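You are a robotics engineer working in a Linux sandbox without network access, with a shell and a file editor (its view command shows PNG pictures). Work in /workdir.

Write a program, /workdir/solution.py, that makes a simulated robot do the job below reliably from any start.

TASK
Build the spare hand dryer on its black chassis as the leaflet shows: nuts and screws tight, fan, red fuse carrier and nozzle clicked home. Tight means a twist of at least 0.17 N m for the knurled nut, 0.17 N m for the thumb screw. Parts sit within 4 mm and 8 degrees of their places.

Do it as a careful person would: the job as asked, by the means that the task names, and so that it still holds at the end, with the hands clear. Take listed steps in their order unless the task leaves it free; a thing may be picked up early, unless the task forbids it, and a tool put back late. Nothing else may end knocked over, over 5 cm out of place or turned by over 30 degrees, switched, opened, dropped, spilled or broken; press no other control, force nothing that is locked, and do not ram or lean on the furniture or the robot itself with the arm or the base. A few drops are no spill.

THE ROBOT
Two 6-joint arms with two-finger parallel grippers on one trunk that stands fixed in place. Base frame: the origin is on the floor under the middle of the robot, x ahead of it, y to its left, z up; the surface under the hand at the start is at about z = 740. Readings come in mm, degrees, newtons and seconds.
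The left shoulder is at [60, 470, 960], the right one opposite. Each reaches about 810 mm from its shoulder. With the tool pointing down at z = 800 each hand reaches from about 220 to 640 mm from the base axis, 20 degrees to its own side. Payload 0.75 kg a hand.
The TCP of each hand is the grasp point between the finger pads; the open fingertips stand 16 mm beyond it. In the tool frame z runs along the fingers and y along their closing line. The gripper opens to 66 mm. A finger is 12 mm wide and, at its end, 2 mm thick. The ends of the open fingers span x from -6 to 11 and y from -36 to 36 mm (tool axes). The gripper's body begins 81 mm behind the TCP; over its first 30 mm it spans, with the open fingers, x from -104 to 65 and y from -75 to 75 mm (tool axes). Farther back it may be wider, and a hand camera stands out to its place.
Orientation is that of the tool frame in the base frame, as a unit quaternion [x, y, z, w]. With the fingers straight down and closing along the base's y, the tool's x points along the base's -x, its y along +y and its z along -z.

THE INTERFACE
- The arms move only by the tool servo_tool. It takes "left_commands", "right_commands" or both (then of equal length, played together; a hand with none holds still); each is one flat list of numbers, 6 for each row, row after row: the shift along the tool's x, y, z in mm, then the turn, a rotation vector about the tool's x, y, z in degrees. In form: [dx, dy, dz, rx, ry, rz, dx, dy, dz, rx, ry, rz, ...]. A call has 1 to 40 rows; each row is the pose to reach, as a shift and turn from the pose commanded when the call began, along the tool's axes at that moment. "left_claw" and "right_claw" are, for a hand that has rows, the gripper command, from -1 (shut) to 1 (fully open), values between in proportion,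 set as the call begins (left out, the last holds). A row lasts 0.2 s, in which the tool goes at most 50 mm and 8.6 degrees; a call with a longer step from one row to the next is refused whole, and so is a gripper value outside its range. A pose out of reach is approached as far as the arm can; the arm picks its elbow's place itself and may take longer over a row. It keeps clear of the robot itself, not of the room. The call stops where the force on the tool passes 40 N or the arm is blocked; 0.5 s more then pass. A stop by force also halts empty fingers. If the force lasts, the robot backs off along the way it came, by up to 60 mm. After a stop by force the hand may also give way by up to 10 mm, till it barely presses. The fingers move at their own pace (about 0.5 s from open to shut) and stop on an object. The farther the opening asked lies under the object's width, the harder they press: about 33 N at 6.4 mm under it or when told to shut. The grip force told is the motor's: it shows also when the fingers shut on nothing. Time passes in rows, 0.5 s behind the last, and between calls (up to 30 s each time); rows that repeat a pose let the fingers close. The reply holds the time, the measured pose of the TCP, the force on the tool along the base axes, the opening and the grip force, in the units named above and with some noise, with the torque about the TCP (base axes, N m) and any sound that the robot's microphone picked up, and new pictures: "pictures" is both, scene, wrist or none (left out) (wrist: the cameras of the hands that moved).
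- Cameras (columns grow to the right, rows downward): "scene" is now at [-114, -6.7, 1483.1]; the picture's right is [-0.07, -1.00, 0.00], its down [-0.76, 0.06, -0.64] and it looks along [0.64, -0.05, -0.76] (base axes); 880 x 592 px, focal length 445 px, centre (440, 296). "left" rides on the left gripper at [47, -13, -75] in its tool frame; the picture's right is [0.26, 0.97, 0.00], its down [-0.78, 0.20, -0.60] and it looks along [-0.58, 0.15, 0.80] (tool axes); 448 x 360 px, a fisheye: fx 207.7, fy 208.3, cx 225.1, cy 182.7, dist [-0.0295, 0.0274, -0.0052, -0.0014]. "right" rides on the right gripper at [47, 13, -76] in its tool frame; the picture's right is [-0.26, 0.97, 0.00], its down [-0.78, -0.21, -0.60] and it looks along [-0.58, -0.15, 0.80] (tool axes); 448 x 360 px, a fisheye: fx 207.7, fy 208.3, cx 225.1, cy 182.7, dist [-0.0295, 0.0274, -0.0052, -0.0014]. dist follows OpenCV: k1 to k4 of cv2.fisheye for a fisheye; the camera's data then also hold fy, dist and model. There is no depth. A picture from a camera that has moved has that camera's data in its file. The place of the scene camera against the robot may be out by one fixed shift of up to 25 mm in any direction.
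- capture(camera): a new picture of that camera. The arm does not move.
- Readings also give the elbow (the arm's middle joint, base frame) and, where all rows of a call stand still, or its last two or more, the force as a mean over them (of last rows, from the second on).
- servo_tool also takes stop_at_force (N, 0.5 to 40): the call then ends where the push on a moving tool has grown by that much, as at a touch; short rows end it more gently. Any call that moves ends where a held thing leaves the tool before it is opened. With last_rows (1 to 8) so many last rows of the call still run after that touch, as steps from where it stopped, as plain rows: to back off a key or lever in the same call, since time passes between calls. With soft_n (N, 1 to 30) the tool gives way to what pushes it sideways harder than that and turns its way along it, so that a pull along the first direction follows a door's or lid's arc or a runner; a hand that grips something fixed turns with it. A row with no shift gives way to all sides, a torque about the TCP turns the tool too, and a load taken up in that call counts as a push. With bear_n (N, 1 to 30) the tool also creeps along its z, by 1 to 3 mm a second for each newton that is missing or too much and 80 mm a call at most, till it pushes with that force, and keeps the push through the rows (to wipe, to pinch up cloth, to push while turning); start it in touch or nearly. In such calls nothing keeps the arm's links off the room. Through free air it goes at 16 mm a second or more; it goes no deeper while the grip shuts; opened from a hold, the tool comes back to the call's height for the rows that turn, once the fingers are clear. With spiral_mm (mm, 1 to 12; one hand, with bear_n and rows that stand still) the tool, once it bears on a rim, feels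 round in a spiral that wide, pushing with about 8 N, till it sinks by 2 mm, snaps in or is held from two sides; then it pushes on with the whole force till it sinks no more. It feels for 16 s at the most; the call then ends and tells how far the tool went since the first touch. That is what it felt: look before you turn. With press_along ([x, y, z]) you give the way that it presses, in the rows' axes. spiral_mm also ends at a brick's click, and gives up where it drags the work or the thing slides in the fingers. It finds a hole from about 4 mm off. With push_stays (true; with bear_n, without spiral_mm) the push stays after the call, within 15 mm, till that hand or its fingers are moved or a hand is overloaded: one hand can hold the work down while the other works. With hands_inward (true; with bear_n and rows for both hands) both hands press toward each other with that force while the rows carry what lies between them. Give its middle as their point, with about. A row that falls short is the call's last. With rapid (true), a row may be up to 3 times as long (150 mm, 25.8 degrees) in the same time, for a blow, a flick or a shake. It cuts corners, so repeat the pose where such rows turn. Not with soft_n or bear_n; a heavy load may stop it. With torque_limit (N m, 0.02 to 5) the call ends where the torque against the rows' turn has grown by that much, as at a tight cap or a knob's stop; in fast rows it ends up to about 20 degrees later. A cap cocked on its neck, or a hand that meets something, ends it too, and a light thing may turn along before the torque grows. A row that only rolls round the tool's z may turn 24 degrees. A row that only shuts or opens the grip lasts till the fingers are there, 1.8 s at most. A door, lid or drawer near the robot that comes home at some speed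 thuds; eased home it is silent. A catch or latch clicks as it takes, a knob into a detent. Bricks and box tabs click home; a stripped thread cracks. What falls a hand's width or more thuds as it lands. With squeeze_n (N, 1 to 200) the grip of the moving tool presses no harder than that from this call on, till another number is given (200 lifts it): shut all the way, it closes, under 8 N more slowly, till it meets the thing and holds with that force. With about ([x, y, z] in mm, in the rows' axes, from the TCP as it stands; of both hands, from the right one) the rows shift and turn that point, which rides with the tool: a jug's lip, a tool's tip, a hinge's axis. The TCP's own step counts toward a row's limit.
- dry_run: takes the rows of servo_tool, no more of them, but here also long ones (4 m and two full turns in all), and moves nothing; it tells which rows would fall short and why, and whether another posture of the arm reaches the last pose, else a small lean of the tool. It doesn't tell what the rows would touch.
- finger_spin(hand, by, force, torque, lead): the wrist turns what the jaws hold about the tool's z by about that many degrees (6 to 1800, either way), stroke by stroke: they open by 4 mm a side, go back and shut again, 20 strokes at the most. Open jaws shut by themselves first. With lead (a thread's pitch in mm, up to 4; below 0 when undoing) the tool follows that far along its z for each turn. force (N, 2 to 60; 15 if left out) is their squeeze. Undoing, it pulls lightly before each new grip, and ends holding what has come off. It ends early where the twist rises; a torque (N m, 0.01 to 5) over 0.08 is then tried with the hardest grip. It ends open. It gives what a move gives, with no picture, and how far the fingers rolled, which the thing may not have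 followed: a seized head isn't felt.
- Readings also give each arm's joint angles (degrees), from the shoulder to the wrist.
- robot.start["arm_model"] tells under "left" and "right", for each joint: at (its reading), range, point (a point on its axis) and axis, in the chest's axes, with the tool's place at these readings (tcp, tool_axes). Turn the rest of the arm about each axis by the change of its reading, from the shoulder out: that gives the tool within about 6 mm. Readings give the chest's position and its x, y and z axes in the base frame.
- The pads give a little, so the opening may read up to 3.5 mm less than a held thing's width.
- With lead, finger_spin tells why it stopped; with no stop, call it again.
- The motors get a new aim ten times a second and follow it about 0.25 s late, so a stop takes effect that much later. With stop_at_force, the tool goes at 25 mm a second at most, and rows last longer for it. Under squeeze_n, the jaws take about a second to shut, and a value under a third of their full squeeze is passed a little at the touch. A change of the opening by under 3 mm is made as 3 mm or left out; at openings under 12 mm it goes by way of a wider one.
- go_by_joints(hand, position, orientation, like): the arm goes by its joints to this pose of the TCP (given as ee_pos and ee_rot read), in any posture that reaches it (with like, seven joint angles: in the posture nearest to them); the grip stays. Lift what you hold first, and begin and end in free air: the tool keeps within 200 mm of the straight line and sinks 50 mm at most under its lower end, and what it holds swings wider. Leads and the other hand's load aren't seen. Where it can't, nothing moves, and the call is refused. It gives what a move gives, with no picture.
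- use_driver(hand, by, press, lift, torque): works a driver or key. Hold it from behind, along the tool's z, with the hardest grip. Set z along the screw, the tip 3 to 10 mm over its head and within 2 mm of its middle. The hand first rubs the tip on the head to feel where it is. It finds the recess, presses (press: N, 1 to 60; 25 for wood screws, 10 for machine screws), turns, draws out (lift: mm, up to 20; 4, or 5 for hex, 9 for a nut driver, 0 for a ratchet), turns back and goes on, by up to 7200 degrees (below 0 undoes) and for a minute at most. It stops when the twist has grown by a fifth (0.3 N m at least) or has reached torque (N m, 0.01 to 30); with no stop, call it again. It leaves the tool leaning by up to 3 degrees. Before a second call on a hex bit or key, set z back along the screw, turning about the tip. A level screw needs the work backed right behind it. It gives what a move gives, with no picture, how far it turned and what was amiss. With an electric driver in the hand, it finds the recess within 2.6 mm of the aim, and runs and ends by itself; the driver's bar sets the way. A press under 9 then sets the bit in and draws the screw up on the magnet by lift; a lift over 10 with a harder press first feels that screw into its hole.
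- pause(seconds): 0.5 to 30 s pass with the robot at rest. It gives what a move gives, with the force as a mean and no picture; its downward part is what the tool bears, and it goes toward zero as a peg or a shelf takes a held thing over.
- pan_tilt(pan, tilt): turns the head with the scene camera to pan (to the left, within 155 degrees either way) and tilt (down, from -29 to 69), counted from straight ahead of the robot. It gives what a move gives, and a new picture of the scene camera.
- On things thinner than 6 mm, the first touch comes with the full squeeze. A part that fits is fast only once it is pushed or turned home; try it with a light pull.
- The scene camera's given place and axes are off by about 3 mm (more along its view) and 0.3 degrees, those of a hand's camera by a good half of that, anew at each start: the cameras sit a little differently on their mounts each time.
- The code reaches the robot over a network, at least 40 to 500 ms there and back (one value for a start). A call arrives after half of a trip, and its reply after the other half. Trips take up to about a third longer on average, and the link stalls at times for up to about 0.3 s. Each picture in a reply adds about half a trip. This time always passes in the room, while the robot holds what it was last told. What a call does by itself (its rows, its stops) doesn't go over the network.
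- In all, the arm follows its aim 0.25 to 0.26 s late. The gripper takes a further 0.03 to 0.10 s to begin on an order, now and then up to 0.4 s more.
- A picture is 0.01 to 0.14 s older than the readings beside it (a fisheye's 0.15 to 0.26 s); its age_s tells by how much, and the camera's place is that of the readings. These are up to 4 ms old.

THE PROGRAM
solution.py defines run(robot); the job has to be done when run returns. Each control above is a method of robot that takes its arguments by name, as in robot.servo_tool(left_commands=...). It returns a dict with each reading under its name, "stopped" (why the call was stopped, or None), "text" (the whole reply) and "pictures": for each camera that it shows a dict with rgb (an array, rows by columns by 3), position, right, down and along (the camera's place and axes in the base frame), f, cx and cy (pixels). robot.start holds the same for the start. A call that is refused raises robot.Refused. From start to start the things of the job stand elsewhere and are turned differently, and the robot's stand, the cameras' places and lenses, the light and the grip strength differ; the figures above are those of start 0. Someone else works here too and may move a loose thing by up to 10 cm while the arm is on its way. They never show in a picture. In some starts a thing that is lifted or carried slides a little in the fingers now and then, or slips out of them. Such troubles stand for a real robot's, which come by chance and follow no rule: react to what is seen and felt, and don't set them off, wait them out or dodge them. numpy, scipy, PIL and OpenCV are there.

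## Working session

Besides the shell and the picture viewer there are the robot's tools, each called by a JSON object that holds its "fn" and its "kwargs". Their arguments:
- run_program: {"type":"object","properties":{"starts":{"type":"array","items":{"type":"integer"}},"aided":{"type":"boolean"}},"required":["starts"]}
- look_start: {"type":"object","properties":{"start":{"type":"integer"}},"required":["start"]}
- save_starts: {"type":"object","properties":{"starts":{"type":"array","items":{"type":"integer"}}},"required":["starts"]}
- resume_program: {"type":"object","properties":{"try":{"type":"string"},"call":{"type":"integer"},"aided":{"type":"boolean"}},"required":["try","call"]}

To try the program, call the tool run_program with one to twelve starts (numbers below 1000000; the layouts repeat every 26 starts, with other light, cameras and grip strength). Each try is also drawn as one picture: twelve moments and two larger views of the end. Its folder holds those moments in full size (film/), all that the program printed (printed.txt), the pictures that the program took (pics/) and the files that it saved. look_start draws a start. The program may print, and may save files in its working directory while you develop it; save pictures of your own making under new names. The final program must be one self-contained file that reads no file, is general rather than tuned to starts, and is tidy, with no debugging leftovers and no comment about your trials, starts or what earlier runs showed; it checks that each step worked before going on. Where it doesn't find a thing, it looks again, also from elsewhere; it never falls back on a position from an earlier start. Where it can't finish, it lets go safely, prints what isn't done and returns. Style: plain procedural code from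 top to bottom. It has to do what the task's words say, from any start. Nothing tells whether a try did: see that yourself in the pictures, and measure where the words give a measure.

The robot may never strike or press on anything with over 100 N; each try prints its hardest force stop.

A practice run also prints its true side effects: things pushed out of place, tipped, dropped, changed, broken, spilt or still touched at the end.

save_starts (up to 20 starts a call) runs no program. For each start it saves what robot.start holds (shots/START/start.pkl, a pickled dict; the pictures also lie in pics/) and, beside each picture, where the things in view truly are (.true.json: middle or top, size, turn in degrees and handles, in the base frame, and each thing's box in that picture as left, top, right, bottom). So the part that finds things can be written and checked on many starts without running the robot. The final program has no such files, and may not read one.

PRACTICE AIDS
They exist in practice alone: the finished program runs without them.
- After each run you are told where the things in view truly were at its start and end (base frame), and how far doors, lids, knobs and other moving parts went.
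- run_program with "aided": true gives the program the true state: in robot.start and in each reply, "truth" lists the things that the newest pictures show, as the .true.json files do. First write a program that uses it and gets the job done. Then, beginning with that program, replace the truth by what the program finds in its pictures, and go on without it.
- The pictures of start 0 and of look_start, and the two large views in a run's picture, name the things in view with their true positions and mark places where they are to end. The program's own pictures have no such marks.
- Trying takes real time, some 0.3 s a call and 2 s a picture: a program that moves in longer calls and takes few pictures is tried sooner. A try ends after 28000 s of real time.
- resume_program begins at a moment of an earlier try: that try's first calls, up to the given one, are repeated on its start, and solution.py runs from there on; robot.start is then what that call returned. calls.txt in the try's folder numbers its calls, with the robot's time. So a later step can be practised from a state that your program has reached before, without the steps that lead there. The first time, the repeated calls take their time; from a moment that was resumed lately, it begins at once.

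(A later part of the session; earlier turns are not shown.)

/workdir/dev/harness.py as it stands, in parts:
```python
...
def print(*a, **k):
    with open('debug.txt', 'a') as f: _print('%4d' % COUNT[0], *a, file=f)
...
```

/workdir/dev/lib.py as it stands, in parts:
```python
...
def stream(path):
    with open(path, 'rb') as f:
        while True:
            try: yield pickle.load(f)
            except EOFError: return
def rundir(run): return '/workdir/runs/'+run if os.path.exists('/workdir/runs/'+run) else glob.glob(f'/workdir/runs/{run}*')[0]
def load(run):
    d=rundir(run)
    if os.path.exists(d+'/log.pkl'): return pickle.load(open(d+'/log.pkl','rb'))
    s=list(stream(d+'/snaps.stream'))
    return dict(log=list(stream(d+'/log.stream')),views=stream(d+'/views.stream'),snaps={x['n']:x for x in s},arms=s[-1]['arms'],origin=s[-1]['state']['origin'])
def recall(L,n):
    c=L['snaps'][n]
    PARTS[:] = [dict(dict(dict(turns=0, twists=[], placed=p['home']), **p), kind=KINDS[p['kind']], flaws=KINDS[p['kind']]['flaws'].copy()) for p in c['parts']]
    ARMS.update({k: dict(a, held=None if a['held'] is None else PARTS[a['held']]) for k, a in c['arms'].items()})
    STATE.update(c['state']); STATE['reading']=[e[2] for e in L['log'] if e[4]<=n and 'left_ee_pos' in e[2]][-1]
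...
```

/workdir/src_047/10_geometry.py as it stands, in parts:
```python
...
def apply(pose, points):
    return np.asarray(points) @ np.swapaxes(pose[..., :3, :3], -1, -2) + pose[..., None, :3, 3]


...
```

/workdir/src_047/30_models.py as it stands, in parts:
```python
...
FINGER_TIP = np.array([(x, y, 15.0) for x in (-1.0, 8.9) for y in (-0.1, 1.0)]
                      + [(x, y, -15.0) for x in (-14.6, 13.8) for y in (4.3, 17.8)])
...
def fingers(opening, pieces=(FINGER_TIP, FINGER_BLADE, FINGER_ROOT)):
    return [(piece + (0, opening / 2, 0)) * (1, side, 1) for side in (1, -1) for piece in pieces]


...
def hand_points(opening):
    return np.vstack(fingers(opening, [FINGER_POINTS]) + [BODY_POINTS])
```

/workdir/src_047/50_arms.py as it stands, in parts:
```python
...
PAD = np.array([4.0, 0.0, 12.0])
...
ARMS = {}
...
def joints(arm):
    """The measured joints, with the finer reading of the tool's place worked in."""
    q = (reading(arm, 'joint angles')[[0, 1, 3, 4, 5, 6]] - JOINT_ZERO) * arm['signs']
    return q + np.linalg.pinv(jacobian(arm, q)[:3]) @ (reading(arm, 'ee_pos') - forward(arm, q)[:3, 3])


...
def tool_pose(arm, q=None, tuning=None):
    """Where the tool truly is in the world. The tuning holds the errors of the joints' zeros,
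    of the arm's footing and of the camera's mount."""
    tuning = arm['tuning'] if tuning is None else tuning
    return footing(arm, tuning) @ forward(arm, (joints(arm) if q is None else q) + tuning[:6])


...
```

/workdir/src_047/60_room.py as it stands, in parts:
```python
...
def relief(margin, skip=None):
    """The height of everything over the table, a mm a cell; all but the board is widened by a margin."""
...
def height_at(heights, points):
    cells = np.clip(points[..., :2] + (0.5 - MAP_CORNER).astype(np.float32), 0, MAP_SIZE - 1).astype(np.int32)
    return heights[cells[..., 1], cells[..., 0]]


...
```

```bash
cd /workdir; cat src/30_models.py; cat dev/lib.py dev/lg.py dev/t.py; grep -h twists runs/047_*/debug.txt | cut -c1-200 | head -60
```

```text
# ---------------------------------------------------------------- what the things look like

TONE = np.array([[1 / 3, 1 / 3, 1 / 3], [0.7, -0.7, 0], [0.35, 0.35, -0.7]], np.float32).T
COLOUR_WEIGHT = 0.15
# For each colour: its worth, and the middle and the reach of its lightness, hue and saturation.
ANY = 1e3
COLOURS = {
    'black': (1.0, (-1.8, 0, 0), (1.25, ANY, 0.4)), 'dark': (1.0, (-1.8, 0, 0), (1.3, ANY, 0.4)),
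    'brass': (1.0, (0, 72, 0.95), (ANY, 12, 0.6)), 'orange': (1.0, (0, 52, 1.05), (ANY, 14, 0.7)),
    'red': (1.0, (0, 30, 1.1), (ANY, 12, 0.87)), 'tan': (1.0, (-0.3, 67, 0.35), (0.9, 18, 0.18)),
    'purple': (1.0, (0, -52, 0.5), (ANY, 28, 0.36)), 'blue': (1.0, (0, -120, 0.6), (ANY, 24, 0.43)),
    'green': (1.0, (0, 158, 0.8), (ANY, 30, 0.65)), 'wood': (1.0, (-0.3, 60, 0.6), (0.9, 14, 0.33)),
    'label': (3.0, (0, 75, 0.9), (ANY, 14, 0.55)), 'contact': (3.0, (0, 68, 0.7), (ANY, 20, 0.55)),
    'silver': (2.0, (0, 0, 0), (ANY, ANY, 0.22)), 'grille': (0.5, (-1.2, 0, 0.15), (0.65, ANY, 0.25)),
    'pleats': (0.5, (-0.3, 0, 0), (0.6, ANY, 0.2)), 'white': (0.1, (0.4, 0, 0), (0.28, ANY, 0.2))}

DECK = 15.3
STUDS = [(46.0, 58.0), (46.0, -58.0)]
POSTS = [(86.0, 69.0), (-86.0, -69.0)]
CHASSIS = shape(
    solid(block(200.3, 170.4, 1.1, DECK, rounding=10), 'black', 5),
    *[solid(cylinder(4.6, DECK, 43, *stud), 'steel', 4) for stud in STUDS],
    *[solid(cylinder(12, DECK, 92, *post), 'steel', 4) for post in POSTS],
    mark(block(23.7, 73.7, DECK - 0.1, DECK, -32.2, 0), 'black'),
    mark(block(17.7, 63.7, DECK - 0.1, DECK, -76.2, 0), 'black'),
    mark(block(61.7, 19.7, DECK - 0.1, DECK, -28.2, -66), 'black'),
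    mark(block(17.7, 31.7, DECK - 0.1, DECK, -68.2, 60), 'black'),
    mark(cylinder(27.7, DECK - 0.1, DECK, -14.2, 62), 'black'))
BOARD = shape(solid(block(340, 780, -9, 0, -35, 0, rounding=12), 'board', 10))
BACKDROP = shape(solid(block(150, 440, -9, 340, 275, 10), 'paper', 100), solid(block(200, 600, -9, 100, 250, -480), 'cloth', 100))
HOLDER = shape(solid(block(30, 90, 0, 14, rounding=4), 'wood'))

# Each part stands upright in its own frame, with the origin under its middle.
MOUNT = shape(solid(cylinder(19.6, 0, 12), 'black', 2), *end_marks(6.9, 12, 'black'))
MOTOR = shape(
    solid(block(139.5, 29.5, 0, 3.2, rounding=8), 'steel'),
    solid(np.vstack([cylinder(43.8, 3.2, 32.3), cylinder(40.8, 33, 33.8)[24:]]), 'steel'),
    solid(cylinder(11.5, 33.7, 35.1), 'brass', 2),
    solid(cylinder(4.7, 35.1, 49.4), 'steel', 2),
    solid(cylinder(44.2, 12, 27)[[4, 5, 6, 7, 8, 28, 29, 30, 31, 32]], 'label'),
    *[mark(cylinder(6.7, 3.1, 3.2, x), 'hole', spacing=2) for x in (58, -58)])
NUT = shape(solid(cylinder(22.5, 0, 14), 'brass', 2), *end_marks(5.8, 14, 'black'))
FAN = shape(
    solid(cylinder(55.8, 0, 18.6), 'orange'),
    mark(cylinder(42.6, 18.5, 18.6), 'orange'),
    mark(cylinder(13.7, 15.6, 15.7), 'orange'),
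    mark(cylinder(4.6, 15.6, 15.7), 'hole'))
FILTER = shape(solid(block(57.3, 15.7, 0, 55.8), 'blue'), *side_marks(49.2, 15.7, 10.8, 52, 'pleats'))
HEATER = shape(solid(block(69.4, 19.7, 0, 55.7), 'tan'), *side_marks(56.1, 19.7, 15.2, 50.4, 'grille'))
FUSE = shape(solid(block(27.7, 13.4, 0, 27.8), 'red', 2),
             *side_marks(6, 13.4, 1.9, 8.8, 'contact', 8), *side_marks(6, 13.4, 1.9, 8.8, 'contact', -8))
CAPACITOR = shape(solid(cylinder(23.6, 0, 50.5), 'purple'), mark(cylinder(19.6, 50.4, 51.6), 'silver'))
SENSOR = shape(solid(block(59.7, 13.9, 0, 12.4), 'white'), solid(block(55.5, 2.7, 12.4, 54.8), 'green'),
               solid(block(23.9, 8.9, 36, 49.2), 'dark'))
COVER = shape(
    solid(block(208, 177.8, 0, 88.6, rounding=12), 'white', 6),
    solid(cylinder(44.8, 91.6, 107, -36), 'white'),
    mark(cylinder(37.3, 106.9, 107, -36), 'black'),
    mark(block(11.3, 28.8, 91.5, 91.6, -80.3, rounding=2), 'black'),
    *[mark(cylinder(7.4, 91.5, 91.6, *post), 'black', spacing=2) for post in POSTS])
SCREW = shape(solid(cylinder(24, 10.8, 22.2), 'dark', 2), solid(cylinder(5, 0, 10.8), 'steel', 2))
NOZZLE = shape(solid(cylinder(53.3, 0, 26), 'chrome'),
               *[mark(block(2 * np.sqrt(23.2 ** 2 - y ** 2), 3.7, 25.9, 26, 0, y), 'black') for y in np.arange(-3.5, 4) * 5.9])

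# The gripper in its tool frame; a finger's y counts outward from its inner face.
FINGER_TIP = np.array([(x, y, 15.0) for x in (-1.0, 8.9) for y in (-0.1, 1.0)]
                      + [(x, y, -15.0) for x in (-14.6, 13.8) for y in (4.3, 17.8)])
FINGER_BLADE = np.array([(x, y, z) for xs, ys, z in [((-14.6, 13.8), (4.3, 17.8), -15.0), ((-28, 20), (8, 28), -50)]
                         for x in xs for y in ys])
FINGER_ROOT = np.array([(x, y, z) for y in (7.0, 30.0) for x, z in
                        [(18, -38), (26, -42), (29, -50), (27, -58), (20, -66), (20, -85), (-28, -85), (-28, -50)]])
HAND_BODY = [block(68, 158, -109, -77, -5), block(43, 74, -104, -58, 47), block(83, 58, -139, -88, -67),
             cylinder(84, -235, -105)]


def fingers(opening, pieces=(FINGER_TIP, FINGER_BLADE, FINGER_ROOT)):
    return [(piece + (0, opening / 2, 0)) * (1, side, 1) for side in (1, -1) for piece in pieces]


FINGER_POINTS = np.vstack([surface_points(FINGER_TIP, 5), surface_points(FINGER_BLADE, 8),
                           surface_points(FINGER_ROOT, 14)])
BODY_POINTS = np.vstack([lattice(corners, 12) for corners in HAND_BODY[:3]] + [surface_points(HAND_BODY[3], 18)])


def hand_points(opening):
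    return np.vstack(fingers(opening, [FINGER_POINTS]) + [BODY_POINTS])
import glob,pickle,json,time,sys,os
for _f in sorted(glob.glob('/workdir/src/*.py')): exec(compile(open(_f).read(),_f,'exec'))
np.set_printoptions(precision=2, suppress=True, linewidth=170)
def tile(ims,n):
    ims=list(ims)
    while len(ims)%n: ims.append(ims[0]*0)
    return np.vstack([np.hstack(ims[i:i+n]) for i in range(0,len(ims),n)])
def out(im,name='m'): cv2.imwrite(f'/workdir/pics/{name}.png',np.ascontiguousarray(np.clip(im,0,255).astype('u1')[...,::-1]))
def draw(view,items,z=2,centre=None,size=None,gamma=1,mask=False):
    im=255*(view['rgb']/255)**gamma
    if mask: im=im*(0.6+0.4*view['clear'][...,None])+(1-view['clear'][...,None])*np.array([0,0,60])
    o=np.zeros(2)
    if centre is not None:
        o=np.round(project(view,np.array(centre,float))-np.array(size)/z/2); w,h=size
    else: h,w=int(im.shape[0]*z),int(im.shape[1]*z)
    M=np.array([[z,0,-o[0]*z+(z-1)/2],[0,z,-o[1]*z+(z-1)/2]],float)
    im=np.clip(cv2.warpAffine(im.astype('f4'),M,(w,h),flags=cv2.INTER_CUBIC),0,255).astype('u1').copy()
    for k,(form,pose) in enumerate(items):
        U=seen_edges(form,pose,view)[1]
        for u in (U-o)*z+(z-1)/2:
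            if abs(u).max()<1e4: cv2.circle(im,(int(round(u[0])),int(round(u[1]))),0 if z<3 else 1,[(255,0,0),(0,255,0),(0,255,255),(255,0,255)][k%4],-1)
    return im
def ortho(view,z,x0,x1,y0,y1,res):
    P=grid(np.arange(x1,x0,-res),np.arange(y1,y0,-res),[z]).reshape(len(np.arange(x1,x0,-res)),-1,3)
    return sample(view['rgb'],project(view,P))
def readtool(r,h):
    T=shift(*r[h+'_ee_pos']); T[:3,:3]=Rotation.from_quat(r[h+'_ee_rot']).as_matrix(); return T
def bundle(make,par,groups,sig=2.0,rounds=(5,4,3,2,2,2),fixed=(),quiet=False):
    """groups: dict(views,pose,spread,arg,blockers). make(par,arg)->form"""
    keys=[k for k in par if k not in fixed]; par=dict(par); p0=dict(par)
    for g in groups: g.setdefault('exp',g['pose'])
    for R in rounds:
        cache={}
        A=np.eye(len(keys))/sig**2; b=np.array([p0[k]-par[k] for k in keys])/sig**2; ms=[]
        for g in groups:
            a=g.get('arg')
            if a not in cache:
                f=make(par,a); ds=[]
                for k in keys:
                    f2=make({**par,k:par[k]+1e-4},a)
                    ds.append((f2['edges'][:,0]-f['edges'][:,0])/1e-4 if f2['edges'].shape==f['edges'].shape and abs(f2['edges'][:,0]-f['edges'][:,0]).max()<1e-3 else 0*f['edges'][:,0])
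                from scipy.spatial import cKDTree
                cache[a]=f,np.array(ds),cKDTree(f['edges'][:,0])
            f,ds,tree=cache[a]; bl=g.get('blockers',())
            g['pose'],_,m,t=fit(f,g['pose'],g['views'],g['spread'],(R,R,max(2,R-1)),g['exp']); T=g['pose']; g['m']=m/max(t,1); ms.append(g['m'])
            rows=[]
            for v in g['views']:
                P,U,J,N,ln,sg=seen_edges(f,T,v); off,sure=edge_offsets(v,U,N,sg,R)
                i=tree.query(apply(inv(T),P))[1]; pull=np.einsum('ni,nij->nj',N,J)
                w=sure*np.minimum(ln,6)/3*(sample(v['clear'],U)>.99)/(1+(off/max(.6,R/3))**2)**2
                rows.append(np.c_[np.einsum('knj,nj->nk',ds[:,i],pull@T[:3,:3]),pull,np.radians(np.cross(P-T[:3,3],pull)),off]*np.sqrt(w)[:,None])
            r=np.vstack(rows); H=r.T@r; n=len(keys); pr=np.diag(1/np.square(g['spread']))
            H[n:-1,n:-1]+=pr; H[n:-1,-1]+=pr@gap(T,g['exp'])
            Q=H[:n,n:-1]@inv(H[n:-1,n:-1]); A+=H[:n,:n]-Q@H[n:-1,:n]; b+=H[:n,-1]-Q@H[n:-1,-1]
        d=np.linalg.solve(A,b); par.update({k:par[k]+x for k,x in zip(keys,d)})
    if not quiet: print({k:round(float(par[k]),2) for k in keys},'match',np.round(np.percentile(ms,[10,50,90]),2))
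    return par
def revive(v):
    h,w=v['rgb'].shape[:2]
    pic=dict(rgb=v['rgb'],f=v['focal'][0],fy=v['focal'][1],cx=v['centre'][0]+.5,cy=v['centre'][1]+.5)
    if v['lens'] is not None: pic.update(model='fisheye',dist=v['lens'][:-1][::-1])
    n=make_view(pic,v['pose']); n.update({k:x for k,x in v.items() if k not in('rgb','clear')}); n['clear']=np.unpackbits(v['clear'])[:h*w].reshape(h,w).astype('f4'); return n
def stream(path):
    with open(path, 'rb') as f:
        while True:
            try: yield pickle.load(f)
            except EOFError: return
def rundir(run): return '/workdir/runs/'+run if os.path.exists('/workdir/runs/'+run) else glob.glob(f'/workdir/runs/{run}*')[0]
def load(run):
    d=rundir(run)
    if os.path.exists(d+'/log.pkl'): return pickle.load(open(d+'/log.pkl','rb'))
    s=list(stream(d+'/snaps.stream'))
    return dict(log=list(stream(d+'/log.stream')),views=stream(d+'/views.stream'),snaps={x['n']:x for x in s},arms=s[-1]['arms'],origin=s[-1]['state']['origin'])
def recall(L,n):
    c=L['snaps'][n]
    PARTS[:] = [dict(dict(dict(turns=0, twists=[], placed=p['home']), **p), kind=KINDS[p['kind']], flaws=KINDS[p['kind']]['flaws'].copy()) for p in c['parts']]
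    ARMS.update({k: dict(a, held=None if a['held'] is None else PARTS[a['held']]) for k, a in c['arms'].items()})
    STATE.update(c['state']); STATE['reading']=[e[2] for e in L['log'] if e[4]<=n and 'left_ee_pos' in e[2]][-1]
def raw(v): return dict(v,rgb=v['rgb'].astype('f4'))
def restore_ck(name):
    c = pickle.load(open('/workdir/ck/%s.pkl' % name, 'rb'))
    PARTS[:] = [dict(p, kind=KINDS[p['kind']]) for p in c['parts']]
    ARMS.update({n: dict(a, held=None if a['held'] is None else PARTS[a['held']]) for n, a in c['arms'].items()})
    STATE.update(c['state'])
    if not named('chassis'): PARTS.insert(0, dict(kind=KINDS['chassis'], pose=EYE, home=True))
def named(n): return [p for p in PARTS if p['kind']['name'] == n]
exec(open('/workdir/dev/lib.py').read())
run,hand,a,b=sys.argv[1],sys.argv[2],int(sys.argv[3]),int(sys.argv[4])
for c,kw,r,dt,n in stream(rundir(run)+'/log.stream'):
    if a<=n<=b and hand+'_ee_pos' in r:
        print(n,c[:5],[k[:1] for k in kw if 'commands' in k],sum(len(v)//6 for k,v in kw.items() if 'commands' in k),'claw',[round(v,2) for k,v in kw.items() if 'claw' in k],r[hand+'_ee_pos'],'open',r[hand+'_opening'],r[hand+'_grip_force'],'F',r[hand+'_wrist_force'],'T',r[hand+'_ft_torque'],(r.get('stopped') or '')[:60],r.get('heard') or '')
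exec(open('/workdir/dev/lib.py').read())
run,name,a,b=sys.argv[1],sys.argv[2],int(sys.argv[3]),int(sys.argv[4])
for c,kw,r,t,n in stream(rundir(run)+'/log.stream'):
    if a<=n<=b:
        print(n,[(x['centre'],x.get('turn'),x.get('tilt')) for x in r.get('truth') or [] if name in x['name']])
 561    twists [-0.04 -0.   -0.01  0.01  0.05  0.03  0.01  0.19  0.34  0.04  0.2   0.16  0.04  0.16  0.26  0.1 ] 6.33
 808    twists [ 0.01  0.02 -0.01  0.04  0.02  0.02  0.07  0.01  0.04  0.03  0.07  0.13  0.26  0.11  0.22  0.11  0.11  0.34] 6.32
1503    twists [-0.04 -0.03  0.    0.1   0.01  0.04  0.08 -0.01  0.06  0.09 -0.03 -0.15  0.2   0.26  0.16  0.25  0.16] 6.28
1665    twists [-0.02 -0.02  0.02 -0.01 -0.02 -0.08  0.12  0.02  0.02  0.35  0.08  0.03  0.18  0.31  0.21  0.33] 6.33
 673    twists [ 0.    0.05 -0.01  0.11  0.07  0.   -0.06 -0.1   0.   -0.01  0.15  0.22  0.26  0.25  0.32  0.09] 6.33
1101    twists [-0.07  0.02 -0.05  0.03 -0.01 -0.08 -0.06  0.31  0.18  0.3   0.25  0.19  0.32  0.3 ] 6.28
1270    twists [-0.01  0.03  0.02 -0.06 -0.03  0.05  0.07  0.07  0.05  0.37  0.2   0.23  0.21  0.1   0.36  0.43] 6.33
 501    twists [-0.01 -0.03 -0.06  0.04 -0.03  0.06 -0.07 -0.04  0.01  0.07  0.06 -0.1   0.04  0.36  0.1   0.09  0.34  0.18  0.32  0.2 ] 6.47
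 706    twists [-0.01 -0.02  0.08  0.06  0.03  0.02  0.03  0.01  0.06  0.08  0.05  0.01 -0.02  0.11  0.28  0.26  0.1   0.3   0.08  0.29] 6.42
1214    twists [-0.04 -0.02  0.07  0.07  0.06  0.04 -0.01  0.07 -0.01  0.23  0.17  0.21  0.19  0.11  0.25  0.2 ] 6.33
1691    twists [-0.02 -0.03  0.04  0.01  0.06 -0.04  0.04  0.05  0.14  0.18  0.19  0.25  0.35  0.26  0.32] 6.28
 447    twists [-0.01 -0.04 -0.02  0.01  0.07 -0.01  0.05  0.03  0.23  0.24  0.15  0.39  0.18  0.23  0.09] 6.33
 665    twists [-0.03 -0.04  0.11  0.02  0.03 -0.02  0.    0.04  0.12  0.04  0.22  0.28  0.1   0.34  0.3   0.28] 6.24
 501    twists [ 0.04 -0.01 -0.03  0.07  0.03  0.04 -0.    0.1   0.    0.06  0.12  0.35  0.36  0.27  0.34  0.19] 6.39
 696    twists [-0.01  0.01  0.03  0.18  0.01  0.04  0.09 -0.05 -0.    0.16  0.04  0.04  0.16  0.21  0.37  0.25] 6.22
1195    twists [-0.04  0.07  0.1  -0.02 -0.02  0.02  0.08 -0.03  0.03  0.01  0.38  0.19  0.4   0.17  0.26  0.11] 6.24
1360    twists [-0.01  0.01  0.11 -0.02  0.04 -0.04  0.05 -0.06  0.12  0.27  0.33  0.41  0.35  0.24] 6.22
 451    twists [-0.03 -0.01  0.03  0.05 -0.04  0.01 -0.03 -0.01  0.04  0.05  0.15  0.16  0.27  0.17  0.23  0.21  0.19] 6.25
 650    twists [-0.07  0.01 -0.07 -0.   -0.01  0.01  0.03 -0.02  0.03  0.07  0.26  0.07  0.28  0.13  0.26  0.23  0.19  0.2 ] 6.44
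1078    twists [ 0.01 -0.05  0.01  0.01  0.07  0.02 -0.    0.11  0.32  0.21  0.22  0.23  0.26  0.19] 6.28
1240    twists [-0.09 -0.02  0.    0.02  0.11  0.07 -0.05  0.    0.12  0.29  0.3   0.39  0.3   0.37] 6.22
 669    twists [ 0.01 -0.    0.03  0.06  0.05 -0.03  0.01 -0.01 -0.03  0.04  0.03  0.01  0.04  0.13  0.26  0.2   0.08  0.03  0.23  0.17  0.18] 6.39
 968    twists [-0.08 -0.03 -0.03  0.06  0.05 -0.02 -0.15  0.04  0.03 -0.02  0.06  0.1   0.02  0.07  0.04  0.08  0.05  0.07  0.14  0.11  0.11  0.2   0.13  0.32] 6.67
 590    twists [-0.01 -0.    0.05 -0.03 -0.01  0.03  0.06  0.02  0.01 -0.01  0.07  0.15 -0.02  0.21  0.09  0.21  0.15  0.33  0.06  0.35] 6.61
 798    twists [-0.02  0.03  0.06  0.02 -0.02  0.01  0.03 -0.14  0.02  0.    0.02  0.03  0.05  0.1   0.08  0.03  0.04  0.1   0.24  0.28  0.04  0.22  0.39] 6.61
1290    twists [-0.05 -0.02  0.06  0.06  0.02 -0.02  0.09  0.1   0.08  0.31  0.03  0.19  0.19  0.47  0.29  0.23] 6.22
1446    twists [ 0.01  0.04 -0.03  0.03 -0.01  0.04 -0.02  0.04  0.25  0.36  0.28  0.29  0.4   0.31  0.27] 6.28
 513    twists [ 0.01 -0.05 -0.02  0.05 -0.01 -0.01  0.04  0.06  0.05  0.04  0.05 -0.   -0.01  0.32  0.03  0.02  0.26  0.11  0.01  0.19  0.36  0.17  0.07  0.31] 6.53
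 716    twists [ 0.   -0.04  0.08  0.03  0.04  0.03  0.11  0.06  0.05  0.    0.09  0.33  0.26  0.07  0.19  0.28] 6.29
1185    twists [-0.    0.02  0.01 -0.01 -0.17  0.04  0.09  0.06  0.43  0.38  0.16  0.26  0.34  0.4 ] 6.28
1346    twists [ 0.02  0.03  0.03  0.1   0.01 -0.03 -0.08  0.12  0.01  0.41  0.3   0.28  0.34  0.29] 6.22
 458    twists [ 0.03 -0.01 -0.03  0.08  0.01 -0.09  0.05  0.07  0.04  0.01  0.15  0.24  0.17  0.13  0.2   0.31  0.06  0.2 ] 6.38
 672    twists [-0.04 -0.03  0.03  0.03 -0.    0.02 -0.06 -0.03 -0.04  0.07  0.26  0.25  0.35  0.07  0.2   0.17  0.05  0.17  0.32] 6.5
1285    twists [ 0.01  0.03  0.04 -0.    0.05 -0.    0.08  0.01  0.3   0.38  0.3   0.34  0.32  0.24  0.21] 6.28
1458    twists [-0.02  0.09 -0.01  0.02  0.01  0.05  0.02  0.01 -0.05  0.05  0.28  0.25  0.36  0.34  0.37  0.25] 6.28
 456    twists [ 0.05 -0.01  0.01  0.01  0.11 -0.    0.08  0.03  0.05  0.07  0.37  0.22  0.33  0.16  0.22] 6.28
 652    twists [-0.01 -0.04  0.02  0.07  0.05  0.09  0.06  0.1   0.03  0.15  0.07  0.28  0.12  0.2   0.34] 6.28
1071    twists [ 0.04 -0.02  0.01 -0.03  0.02  0.04  0.07  0.19  0.29  0.27  0.34  0.22  0.28  0.39] 6.28
1230    twists [-0.05 -0.03  0.02 -0.05  0.    0.03 -0.06 -0.03  0.13  0.3   0.4   0.38  0.31  0.25  0.2 ] 6.28
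```

```bash
cd /workdir; cp -r src src_047; python dev/lg.py 047_start237 right 738 756 | cut -c1-220; sed -n '/^ 73[0-9]/,/^ 76[0-9]/p' runs/047_start237/debug.txt | cut -c1-200 | head -50
```

```text
738 servo ['r'] 18 claw [0.0] [518.9, -28.9, 800.5] open 33.3 0.0 F [-19.6, -12.6, 2.3] T [-0.07, -0.1, -0.11]  
739 servo ['r'] 12 claw [-1.0] [520.1, -29.1, 800.2] open 21.4 30.7 F [9.6, 8.2, -4.0] T [-0.05, 0.14, 0.09]  
740 servo ['r'] 10 claw [-1.0] [521.6, -29.1, 802.0] open 21.4 31.3 F [-14.7, -18.8, 2.5] T [-0.02, 0.11, 0.13]  
741 servo ['r'] 18 claw [0.0] [520.8, -29.3, 799.9] open 33.3 0.0 F [-19.5, -13.9, 1.9] T [-0.07, -0.12, -0.09]  
742 servo ['r'] 2 claw [] [521.0, -29.2, 799.8] open 33.3 0.1 F [-18.6, -13.3, 2.4] T [0.0, -0.12, -0.08]  
743 servo ['r'] 12 claw [-1.0] [520.4, -29.1, 799.7] open 21.4 30.5 F [9.2, 8.2, -4.6] T [0.1, 0.17, 0.07]  
744 servo ['r'] 10 claw [-1.0] [521.9, -29.0, 801.2] open 21.4 31.5 F [-15.0, -18.8, 2.2] T [0.25, -0.07, 0.07]  
745 servo ['r'] 18 claw [0.0] [520.8, -30.1, 799.0] open 33.3 0.1 F [-12.5, -8.5, 3.1] T [-0.08, -0.03, -0.08]  
746 servo ['r'] 12 claw [-1.0] [520.1, -29.7, 799.0] open 21.4 31.1 F [3.9, 4.1, -5.3] T [0.22, -0.08, 0.06]  
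747 servo ['r'] 10 claw [-1.0] [521.1, -29.1, 800.7] open 21.4 30.9 F [-16.2, -20.9, 0.8] T [0.24, -0.07, 0.14]  
748 servo ['r'] 18 claw [0.0] [519.0, -27.6, 800.1] open 33.3 0.2 F [-20.3, -15.0, 3.0] T [-0.07, -0.15, -0.15]  
749 servo ['r'] 2 claw [] [519.2, -27.6, 800.1] open 33.3 0.0 F [-19.0, -13.7, 2.6] T [-0.04, -0.1, -0.13]  
750 servo ['r'] 4 claw [] [522.0, -29.1, 797.6] open 33.3 0.1 F [-19.8, -14.0, 2.8] T [-0.04, -0.1, -0.04]  
751 servo ['r'] 6 claw [] [522.2, -28.4, 800.7] open 33.3 0.0 F [16.2, 12.4, -4.3] T [0.0, 0.05, 0.08]  
752 servo ['r'] 6 claw [] [520.8, -27.5, 800.9] open 33.3 0.0 F [9.3, 6.9, -5.4] T [0.09, -0.05, 0.03]  
753 servo ['r'] 6 claw [] [520.7, -21.1, 811.7] open 33.3 0.0 F [10.4, 12.4, -2.5] T [-0.03, -0.06, -0.02] stopped in row 6 (right hand): the force on the tool passed  
754 servo ['r'] 25 claw [] [315.0, -505.4, 1056.7] open 33.3 0.1 F [7.9, 0.4, 3.4] T [-0.05, -0.13, -0.08]  
755 go_by [] 0 claw [] [319.2, -505.8, 1046.9] open 33.3 0.2 F [0.1, 1.2, 3.0] T [-0.07, 0.14, -0.06]  
756 servo ['l'] 17 claw [] [319.0, -505.7, 1046.1] open 33.3 0.1 F [0.0, 0.7, 2.1] T [0.02, 0.0, -0.11]  
 730    leg 18 4.25 0.12 -0.06 [ 0.8 -0.5]
 732    leg 9 4.38 0.05 -0.06 [0.7 0.5]
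 733    leg 18 4.5 0.22 0.05 [ 2.2 -0.1]
 735    thread 4.5 [ 0.15 -0.9   0.08] [1.97 0.09 1.88] 1.42
 736    leg 9 4.62 0.07 -0.03 [0.5 1.2]
 737    leg 18 4.75 0.15 -0.03 [1. 1.]
 739    leg 9 4.88 0.09 -0.01 [-0.7  0.2]
 740    leg 18 5.0 0.15 -0.0 [-0.4  0.3]
 742    thread 5.0 [-0.52  0.4  -0.19] [1.45 0.49 1.11] 1.35
 743    leg 9 5.12 0.07 -0.02 [ 0.3 -0.2]
 744    leg 18 5.25 0.1 -0.06 [ 0.7 -0.1]
 746    leg 9 5.38 0.06 -0.03 [-0.2 -0.9]
 747    leg 18 5.5 0.17 0.01 [-0.5 -0.2]
 749    thread 5.5 [ 0.72  0.48 -0.31] [2.16 0.97 0.49] 1.32
 753 STOPPED stopped in row 6 (right hand): the force on the tool passed its limit at 147 N (the readings are from after the stop); the commanded pose is now the measured one
 753 Trouble: the right arm was stopped in row 6 (right hand): the force on the tool passed its limit at 147 N (the readings are from after the stop); the commanded pose is now the measured one.
 757    sight chassis [1.08 0.16 0.19 0.02 0.05 1.19] 0.82 1118
 759    sight chassis [ 0.52  0.48 -0.41  0.12  0.01  0.  ] 0.69 1235
 761    turning right 18 25.0
```

```bash
cd /workdir; grep -n "STOPPED" runs/047_*/debug.txt | cut -c1-220 | grep -v start247; python dev/lg.py 047_start240 right 425 437 | cut -c1-220;  python dev/lg.py 047_start240 left 425 437 | cut -c1-220
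```

```text
runs/047_start237/debug.txt:61: 249 STOPPED stopped in row 8 (left hand): the held thing left the tool; the commanded pose is now the measured one
runs/047_start237/debug.txt:304: 753 STOPPED stopped in row 6 (right hand): the force on the tool passed its limit at 147 N (the readings are from after the stop); the commanded pose is now the measured one
runs/047_start237/debug.txt:382: 921 STOPPED stopped in row 8 (left hand): the arm was blocked; the commanded pose is now the measured one
runs/047_start237/debug.txt:393: 949 STOPPED stopped in row 8 (left hand): the arm was blocked; the commanded pose is now the measured one
runs/047_start240/debug.txt:149: 435 STOPPED stopped in row 5 (right hand): the force on the tool passed its limit at 40 N (the readings are from after the stop); the commanded pose is now the measured one
runs/047_start242/debug.txt:614:1375 STOPPED stopped in row 9 (left hand): the force on the tool passed its limit at 43 N (the readings are from after the stop); the commanded pose is now the measured one
runs/047_start253/debug.txt:555:1284 STOPPED stopped in row 5 (left hand): the force on the tool passed its limit at 40 N (the readings are from after the stop); the commanded pose is now the measured one
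runs/047_start255/debug.txt:445:1008 STOPPED stopped in row 2 (right hand): the force on the tool passed its limit at 40 N (the readings are from after the stop); the commanded pose is now the measured one
runs/047_start256/debug.txt:66: 274 STOPPED stopped in row 14 (right hand): the held thing left the tool; the commanded pose is now the measured one
425 servo ['r'] 10 claw [-1.0] [493.9, -72.9, 795.4] open 21.7 29.2 F [-7.8, -13.6, 3.2] T [0.12, -0.05, 0.25]  
426 servo ['r'] 10 claw [0.0] [493.0, -79.5, 795.7] open 32.8 0.1 F [8.8, 12.1, -5.6] T [-0.04, 0.04, -0.11]  
427 servo ['r'] 10 claw [-1.0] [492.7, -72.8, 794.9] open 21.4 28.6 F [-9.5, -13.3, 3.8] T [0.01, -0.1, 0.22]  
428 servo ['r'] 10 claw [0.0] [494.0, -78.8, 796.3] open 33.4 0.1 F [9.1, 12.5, -5.8] T [0.03, 0.03, -0.15]  
429 servo ['r'] 10 claw [-1.0] [493.4, -73.6, 795.8] open 21.4 29.0 F [-8.4, -13.0, 4.1] T [0.02, 0.05, 0.27]  
430 servo ['r'] 10 claw [0.0] [494.0, -79.8, 796.0] open 33.4 0.0 F [7.8, 12.0, -6.3] T [-0.02, 0.04, -0.17]  
431 servo ['r'] 6 claw [] [494.8, -79.8, 794.8] open 33.6 0.0 F [-7.5, -13.1, 5.3] T [-0.09, -0.05, 0.2]  
432 servo ['r'] 5 claw [] [495.0, -73.8, 794.6] open 33.5 0.2 F [-9.6, -16.8, 4.9] T [-0.05, -0.06, 0.19]  
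433 servo ['r'] 8 claw [] [492.2, -74.6, 797.0] open 33.5 0.3 F [8.9, 12.8, -6.1] T [0.0, 0.1, -0.26]  
434 servo ['r'] 6 claw [] [492.9, -77.2, 794.8] open 33.4 0.0 F [-8.4, -12.8, 4.3] T [-0.01, -0.13, 0.22]  
435 servo ['r'] 5 claw [] [492.1, -70.7, 794.5] open 33.4 0.0 F [-2.5, -2.9, 0.3] T [0.18, 0.03, 0.02] stopped in row 5 (right hand): the force on the tool passed  
436 servo ['r'] 31 claw [] [321.7, -509.3, 1056.8] open 33.4 0.0 F [7.0, -0.3, 3.9] T [-0.13, -0.03, 0.09]  
437 go_by [] 0 claw [] [319.1, -507.7, 1047.5] open 33.4 0.0 F [1.3, -1.8, 4.8] T [0.12, 0.12, 0.1]  
425 servo ['r'] 10 claw [-1.0] [315.7, 508.4, 1053.8] open 57.8 0.1 F [0.2, -0.4, -0.9] T [0.06, 0.02, 0.01]  
426 servo ['r'] 10 claw [0.0] [315.7, 508.4, 1053.8] open 57.8 0.1 F [0.2, -0.6, -0.3] T [-0.03, 0.01, 0.04]  
427 servo ['r'] 10 claw [-1.0] [315.7, 508.4, 1053.8] open 57.8 0.0 F [0.1, 0.6, 0.2] T [-0.03, 0.0, -0.03]  
428 servo ['r'] 10 claw [0.0] [315.7, 508.4, 1053.8] open 57.8 0.0 F [0.3, 0.1, 0.3] T [0.01, -0.04, 0.0]  
429 servo ['r'] 10 claw [-1.0] [315.7, 508.4, 1053.8] open 57.8 0.0 F [-0.9, -0.2, 0.7] T [-0.02, 0.01, 0.0]  
430 servo ['r'] 10 claw [0.0] [315.7, 508.4, 1053.8] open 57.8 0.0 F [0.1, -1.4, -0.5] T [-0.03, -0.04, 0.01]  
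431 servo ['r'] 6 claw [] [315.7, 508.4, 1053.8] open 57.8 0.1 F [0.5, 0.7, 0.2] T [-0.02, 0.0, 0.0]  
432 servo ['r'] 5 claw [] [315.7, 508.4, 1053.8] open 57.8 0.0 F [-0.4, -0.1, -0.9] T [-0.08, -0.02, 0.02]  
433 servo ['r'] 8 claw [] [315.7, 508.4, 1053.8] open 57.8 0.0 F [-0.1, 0.4, -0.6] T [-0.01, 0.02, 0.01]  
434 servo ['r'] 6 claw [] [315.7, 508.4, 1053.8] open 57.8 0.0 F [-0.9, 0.3, 0.5] T [-0.01, 0.03, -0.01]  
435 servo ['r'] 5 claw [] [315.7, 508.4, 1053.8] open 57.8 0.1 F [-0.8, 0.5, -0.6] T [0.0, -0.02, 0.01] stopped in row 5 (right hand): the force on the tool passed  
436 servo ['r'] 31 claw [] [315.7, 508.4, 1053.8] open 57.8 0.0 F [-0.6, -0.1, -1.1] T [0.01, 0.02, -0.01]  
437 go_by [] 0 claw [] [315.7, 508.4, 1053.8] open 57.8 0.1 F [0.1, 0.9, 0.2] T [-0.02, -0.01, -0.01]  
```

```bash
cd /workdir; cat > dev/j1.py <<'E'
exec(open('/workdir/dev/lib.py').read())
run,hand,a,b=sys.argv[1],sys.argv[2],int(sys.argv[3]),int(sys.argv[4])
L=load(run)
for c,kw,r,dt,n in L['log']:
    if a<=n<=b and hand+'_ee_pos' in r:
        recall(L,n); arm=ARMS[hand]; T=tool_pose(arm); pts=apply(T,hand_points(r[hand+'_opening']))
        H=relief(0); rooms=pts[:,2]-height_at(H,pts); k=rooms.argmin()
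        tips=apply(T,np.vstack(fingers(r[hand+'_opening'],[FINGER_TIP])))
        print(n,'q',joints(arm).round(1),'cmd',(arm['command']-joints(arm)).round(1),'pad',apply(T,PAD)[0].round(1),'tip',tips[:,2].min().round(1),'room',rooms[k].round(1),pts[k].round(),r[hand+'_wrist_force'],r[hand+'_opening'],(r.get('stopped') or '')[:20])
E
python dev/j1.py 047_start237 right 744 754; python dev/j1.py 047_start240 right 428 436; python dev/j1.py 047_start242 left 1371 1376;  python dev/j1.py 047_start253 left 1280 1285;  python dev/j1.py 047_start255 right 1004 1009; python - <<'E'
exec(open('/workdir/dev/lib.py').read())
for c,kw,r,dt,n in stream(rundir('047_start237')+'/log.stream'):
    if n==753: print(r['text']); print(np.array(kw['right_commands']).reshape(-1,6))
E
```

```text
744 q [ 49.6 -17.2  30.3 -21.9  63.1  56.1] cmd [ 0.2 -1.  -0.7 -0.7 -0.2  0.7] pad [ 51.4 -56.1  39.6] tip 34.8 room -11.4 [ 48. -45.  35.] [-15.0, -18.8, 2.2] 21.4 
745 q [ 37.8 -16.4  28.8  21.1  64.6 -60.7] cmd [-0.4 -0.9 -1.  -0.2 -0.1  0.2] pad [ 50.9 -56.5  39.4] tip 34.5 room 16.9 [  88. -159.  107.] [-12.5, -8.5, 3.1] 33.3 
746 q [ 43.7 -25.   45.8   0.1  45.8  -3. ] cmd [ 0.3 -2.8 -0.2 -0.7 -1.   0.7] pad [ 50.5 -56.3  39.1] tip 34.3 room -11.9 [ 41. -51.  34.] [3.9, 4.1, -5.3] 21.4 
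747 q [ 49.7 -17.1  30.1 -21.9  63.4  56.2] cmd [ 0.3 -1.2 -0.4 -0.9 -0.7  0.5] pad [ 50.6 -56.2  39.1] tip 34.3 room -12.0 [ 47. -46.  34.] [-16.2, -20.9, 0.8] 21.4 
748 q [ 38.3 -16.6  28.9  20.4  64.5 -60.3] cmd [-0.7 -0.9 -0.8  0.3 -0.2 -0.2] pad [ 49.1 -54.   40.4] tip 35.6 room 20.3 [ 31. -57.  36.] [-20.3, -15.0, 3.0] 33.3 
749 q [ 38.3 -16.6  28.8  20.4  64.5 -60.3] cmd [-0.7 -0.9 -0.8  0.3 -0.2 -0.2] pad [ 49.3 -54.   40.4] tip 35.6 room 20.3 [ 32. -57.  36.] [-19.0, -13.7, 2.6] 33.3 
750 q [ 38.  -16.   28.2  20.6  64.6 -60.3] cmd [-0.6 -1.1 -0.6  0.6 -0.1 -0.5] pad [ 52.1 -55.5  38. ] tip 33.1 room 1.1 [ 35. -59.  33.] [-19.8, -14.0, 2.8] 33.3 
751 q [ 40.  -22.5  40.8  15.4  51.6 -39.2] cmd [ 0.2 -2.6 -0.2 -0.3 -0.2  0.6] pad [ 52.9 -54.9  41.2] tip 36.3 room 4.4 [ 36. -52.  36.] [16.2, 12.4, -4.3] 33.3 
752 q [ 43.1 -24.8  45.3   3.1  46.  -10. ] cmd [ 0.2 -2.6  0.3 -0.1 -0.7  0. ] pad [ 51.4 -54.1  41.2] tip 36.3 room 4.4 [ 37. -46.  36.] [9.3, 6.9, -5.4] 33.3 
753 q [ 46.5 -25.2  44.2  -9.8  46.8  19.1] cmd [-0.1 -1.8  0.1 -0.  -0.6 -0.2] pad [ 51.  -47.5  51.5] tip 46.5 room 0.8 [ 57. -64.  47.] [10.4, 12.4, -2.5] 33.3 stopped in row 6 (ri
754 q [ -7.6 -99.1 100.2  -0.3  87.2   0.6] cmd [-0.8 -0.5  0.1  0.4 -0.6 -1. ] pad [-155.9 -534.4  296.3] tip 292.8 room 301.8 [-164. -551.  293.] [7.9, 0.4, 3.4] 33.3 
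428 q [  49.8  -34.3   69.   -41.2   37.  -102.7] cmd [-0.4 -2.1 -0.2 -0.1  0.2 -0.3] pad [31.9 48.4 39.4] tip 34.0 room 4.6 [33. 31. 35.] [9.1, 12.5, -5.8] 33.4 
429 q [ 53.3 -20.9  41.9 -36.2  69.6 -81.2] cmd [ 0.2 -0.1 -1.2  0.4  0.7  0.2] pad [31.  46.2 39.4] tip 34.0 room -11.5 [35. 58. 34.] [-8.4, -13.0, 4.1] 21.4 
430 q [  49.8  -34.2   68.9  -41.3   37.4 -102.4] cmd [-0.4 -2.1 -0.3  0.2  0.1 -0.5] pad [31.9 47.3 39.1] tip 33.7 room 4.4 [33. 31. 35.] [7.8, 12.0, -6.3] 33.4 
431 q [ 52.1 -27.8  56.  -38.9  55.3 -88.9] cmd [ 0.6 -0.3 -1.1  0.4  0.2  0. ] pad [33.1 43.1 38.2] tip 32.8 room -4.6 [43. 59. 38.] [-7.5, -13.1, 5.3] 33.6 
432 q [ 53.1 -20.4  41.  -36.   70.  -81.4] cmd [ 0.7 -0.2 -1.4  0.5  0.4  0.1] pad [32.5 45.9 38.1] tip 32.8 room -6.0 [45. 59. 37.] [-9.6, -16.8, 4.9] 33.5 
433 q [  50.3  -34.    68.4  -41.    37.5 -102.4] cmd [-0.3 -2.  -0.5  0.3  0.  -0.6] pad [30.1 52.6 40.1] tip 34.7 room -9.4 [31. 36. 36.] [8.9, 12.8, -6.1] 33.5 
434 q [ 52.3 -27.8  55.9 -38.7  55.2 -89. ] cmd [ 0.4 -0.2 -1.2  0.3  0.2  0.1] pad [31.2 45.8 38.2] tip 32.8 room 1.9 [33. 63. 33.] [-8.4, -12.8, 4.3] 33.4 
435 q [ 53.6 -20.3  40.9 -36.   70.1 -81.7] cmd [ 0.1 -1.1 -1.   0.2  0.1 -0.1] pad [29.6 49.1 38. ] tip 32.6 room 1.7 [36. 66. 33.] [-2.5, -2.9, 0.3] 33.4 stopped in row 5 (ri
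436 q [ -8.6 -97.8  99.    0.1  87.   -0.7] cmd [ 0.5 -1.1  0.1  0.1  0.2  0.8] pad [-151.4 -391.5  296.5] tip 292.9 room 272.9 [-155. -370.  299.] [7.0, -0.3, 3.9] 33.4 
1371 q [-46.  -27.8  68.8 -59.1  45.5 111.1] cmd [ 0.2 -0.5  0.5  0.3 -0.2  0. ] pad [-157.2  158.     8.5] tip 2.9 room -9.2 [-168.  164.    3.] [-2.5, 0.2, 5.6] 23.4 
1372 q [-46.  -30.2  70.4 -57.3  46.2 109.8] cmd [-0.1 -2.1 -0.5  0.3  0.4 -1. ] pad [-161.   162.5   22. ] tip 16.4 room 4.4 [-150.  159.   16.] [7.3, -7.0, -7.9] 23.4 
1373 q [-46.  -30.3  70.4 -57.3  46.2 109.8] cmd [-0.1 -2.1 -0.5  0.3  0.4 -1. ] pad [-161.1  162.5   22.2] tip 16.6 room -15.6 [-171.  168.   17.] [7.0, -7.8, -8.0] 23.4 
1374 q [-37.  -25.7  58.5 -62.2  81.9 -58.3] cmd [ 0.4 -0.9 -0.3 -0.7  0.2 -0.1] pad [-164.3  198.2  101.9] tip 94.9 room 39.3 [-49. 278.  39.] [-10.1, 6.5, 3.7] 23.4 
1375 q [-36.7 -19.6  55.8 -64.1  80.6 -56.2] cmd [ 0.1 -1.7 -0.1 -0.6  0.1  0.1] pad [-159.   194.6   61.5] tip 53.3 room -4.6 [-48. 277.  -5.] [2.8, -2.4, 0.1] 23.4 stopped in row 9 (le
1376 q [-51.9 -31.3  57.5 -23.3  56.   80.8] cmd [-0.1 -0.5 -1.5 -0.5  1.2 -0.4] pad [-161.   165.6   45.8] tip 40.9 room 9.7 [-150.  161.   42.] [1.3, -1.6, 4.0] 23.4 
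1280 q [-33.5 -19.1  23.2  12.9  51.3 -15.9] cmd [-0.2 -1.1  0.6  0.  -0.9  0.1] pad [ 95.8  80.  120.4] tip 114.9 room -13.3 [ 90.  70. 115.] [-3.9, 3.1, 3.3] 22.4 
1281 q [-33.3 -20.   25.6  12.7  50.  -15.9] cmd [ 0.4 -3.   0.9 -0.2 -1.2  0.5] pad [ 94.2  82.6 116.8] tip 111.4 room -16.9 [ 88.  72. 111.] [24.2, -16.9, -2.2] 22.4 
1282 q [-33.  -20.8  28.8  12.8  47.  -16.4] cmd [ 0.1 -0.7  0.4  0.3 -0.8 -0.1] pad [ 94.2  85.8 108.1] tip 102.7 room -25.6 [ 89.  75. 103.] [-2.4, 2.8, 5.1] 22.4 
1283 q [-29.1 -22.1  31.7  -6.   44.   14.3] cmd [ 0.3 -0.5 -0.8 -0.   0.1  0.4] pad [ 94.4  86.6 107.7] tip 102.3 room -25.9 [ 86.  78. 102.] [-6.8, 3.0, 3.2] 22.4 
1284 q [-29.1 -22.1  31.8  -5.9  44.6  14. ] cmd [ 0.  -1.9  0.3 -0.  -0.6  0.2] pad [ 92.1  87.1 105.9] tip 100.5 room -27.6 [ 84.  79. 101.] [11.0, -6.0, 2.2] 22.7 stopped in row 5 (le
1285 q [-29.1 -22.2  31.9  -6.   44.5  14.1] cmd [ 0.  -1.9  0.2  0.1 -0.5  0.1] pad [ 92.1  87.1 105.7] tip 100.3 room -13.3 [ 98.  98. 100.] [9.8, -4.0, 1.7] 22.7 
1004 q [ 39.7 -18.9  24.4   3.7  42.6  -8.8] cmd [-0.1 -0.7  0.1 -0.1 -0.7  0.2] pad [ 94.3  67.8 124. ] tip 118.5 room -12.7 [101.  58. 118.] [2.5, 2.7, 4.4] 22.6 
1005 q [ 39.9 -18.9  25.4   3.2  41.8  -8.1] cmd [ 0.4 -0.7 -0.4 -0.2 -0.3  0.4] pad [ 93.1  67.8 119.4] tip 113.8 room -17.4 [101.  58. 114.] [5.8, 3.7, 2.6] 22.6 
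1006 q [ 40.2 -18.6  25.1   2.9  42.2  -7.7] cmd [ 0.3 -0.9 -0.6 -0.  -0.3  0.1] pad [ 90.7  69.8 117. ] tip 111.4 room -19.7 [ 98.  60. 111.] [1.8, 1.2, 1.2] 22.6 
1007 q [ 40.2 -18.7  27.3   3.2  39.6  -8.1] cmd [ 0.3 -0.6 -0.2  0.2 -0.2 -0.4] pad [ 90.3  69.9 107.4] tip 101.9 room -29.3 [ 98.  60. 102.] [1.3, 0.9, 3.5] 22.6 
1008 q [ 40.2 -18.7  27.7   3.4  39.2  -8. ] cmd [-0.  -1.6 -0.5  0.  -0.4  0. ] pad [ 90.4  69.6 105.8] tip 100.2 room -31.0 [ 98.  60. 100.] [-4.3, -3.4, -2.4] 22.6 stopped in row 2 (ri
1009 q [ 40.2 -18.7  27.7   3.3  39.2  -8. ] cmd [-0.1 -1.6 -0.5  0.1 -0.4  0. ] pad [ 90.3  69.6 105.9] tip 100.3 room -12.6 [ 98.  60. 100.] [-3.3, -2.9, -3.0] 22.6 
clock: 1935.4
left_ee_pos: [314.2, 508.0, 1052.5]
left_ee_rot: [-0.076, 0.997, 0.0, 0.006]
left_wrist_force: [-0.1, 0.5, -1.1]
left_ft_torque: [0.02, -0.02, -0.01]
left_opening: 37.3
left_grip_force: 0.1
left_joint angles: [-8.5, -19.7, 0.0, 111.6, 0.0, 87.4, 0.2]
left_elbow: [15.9, 463.0, 1262.9]
right_ee_pos: [520.7, -21.1, 811.7]
right_ee_rot: [-0.274, 0.936, 0.052, 0.215]
right_wrist_force: [10.4, 12.4, -2.5]
right_ft_torque: [-0.03, -0.06, -0.02]
right_opening: 33.3
right_grip_force: 0.0
right_joint angles: [46.5, 53.6, 0.0, 55.5, -9.8, 46.8, 19.1]
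right_elbow: [251.1, -268.9, 1090.0]
right joints allow a turn about the tool's z of: [150.0, -190.0]
chest position: [0.0, 0.1, 960.0]
chest axes: [[1.0, 0.0, 0.0], [0.0, 1.0, 0.0], [0.0, 0.0, 1.0]]
head pan, tilt: [-4.0, 47.9]
stops so far: 1, the hardest at 147 N
stopped in row 6 (right hand): the force on the tool passed its limit at 147 N (the readings are from after the stop); the commanded pose is now the measured one
[[ 0.99  0.11  0.82  1.23  0.05  2.53]
 [ 1.48  0.3   1.25  3.61  0.07  7.62]
 [10.92  1.09 14.35  5.99  1.53 12.7 ]
 [10.81  1.13 14.3   7.62  1.57 16.09]
 [10.69  1.11 14.22  8.45  1.54 17.78]
 [10.69  1.11 14.22  8.45  1.54 17.78]]
```

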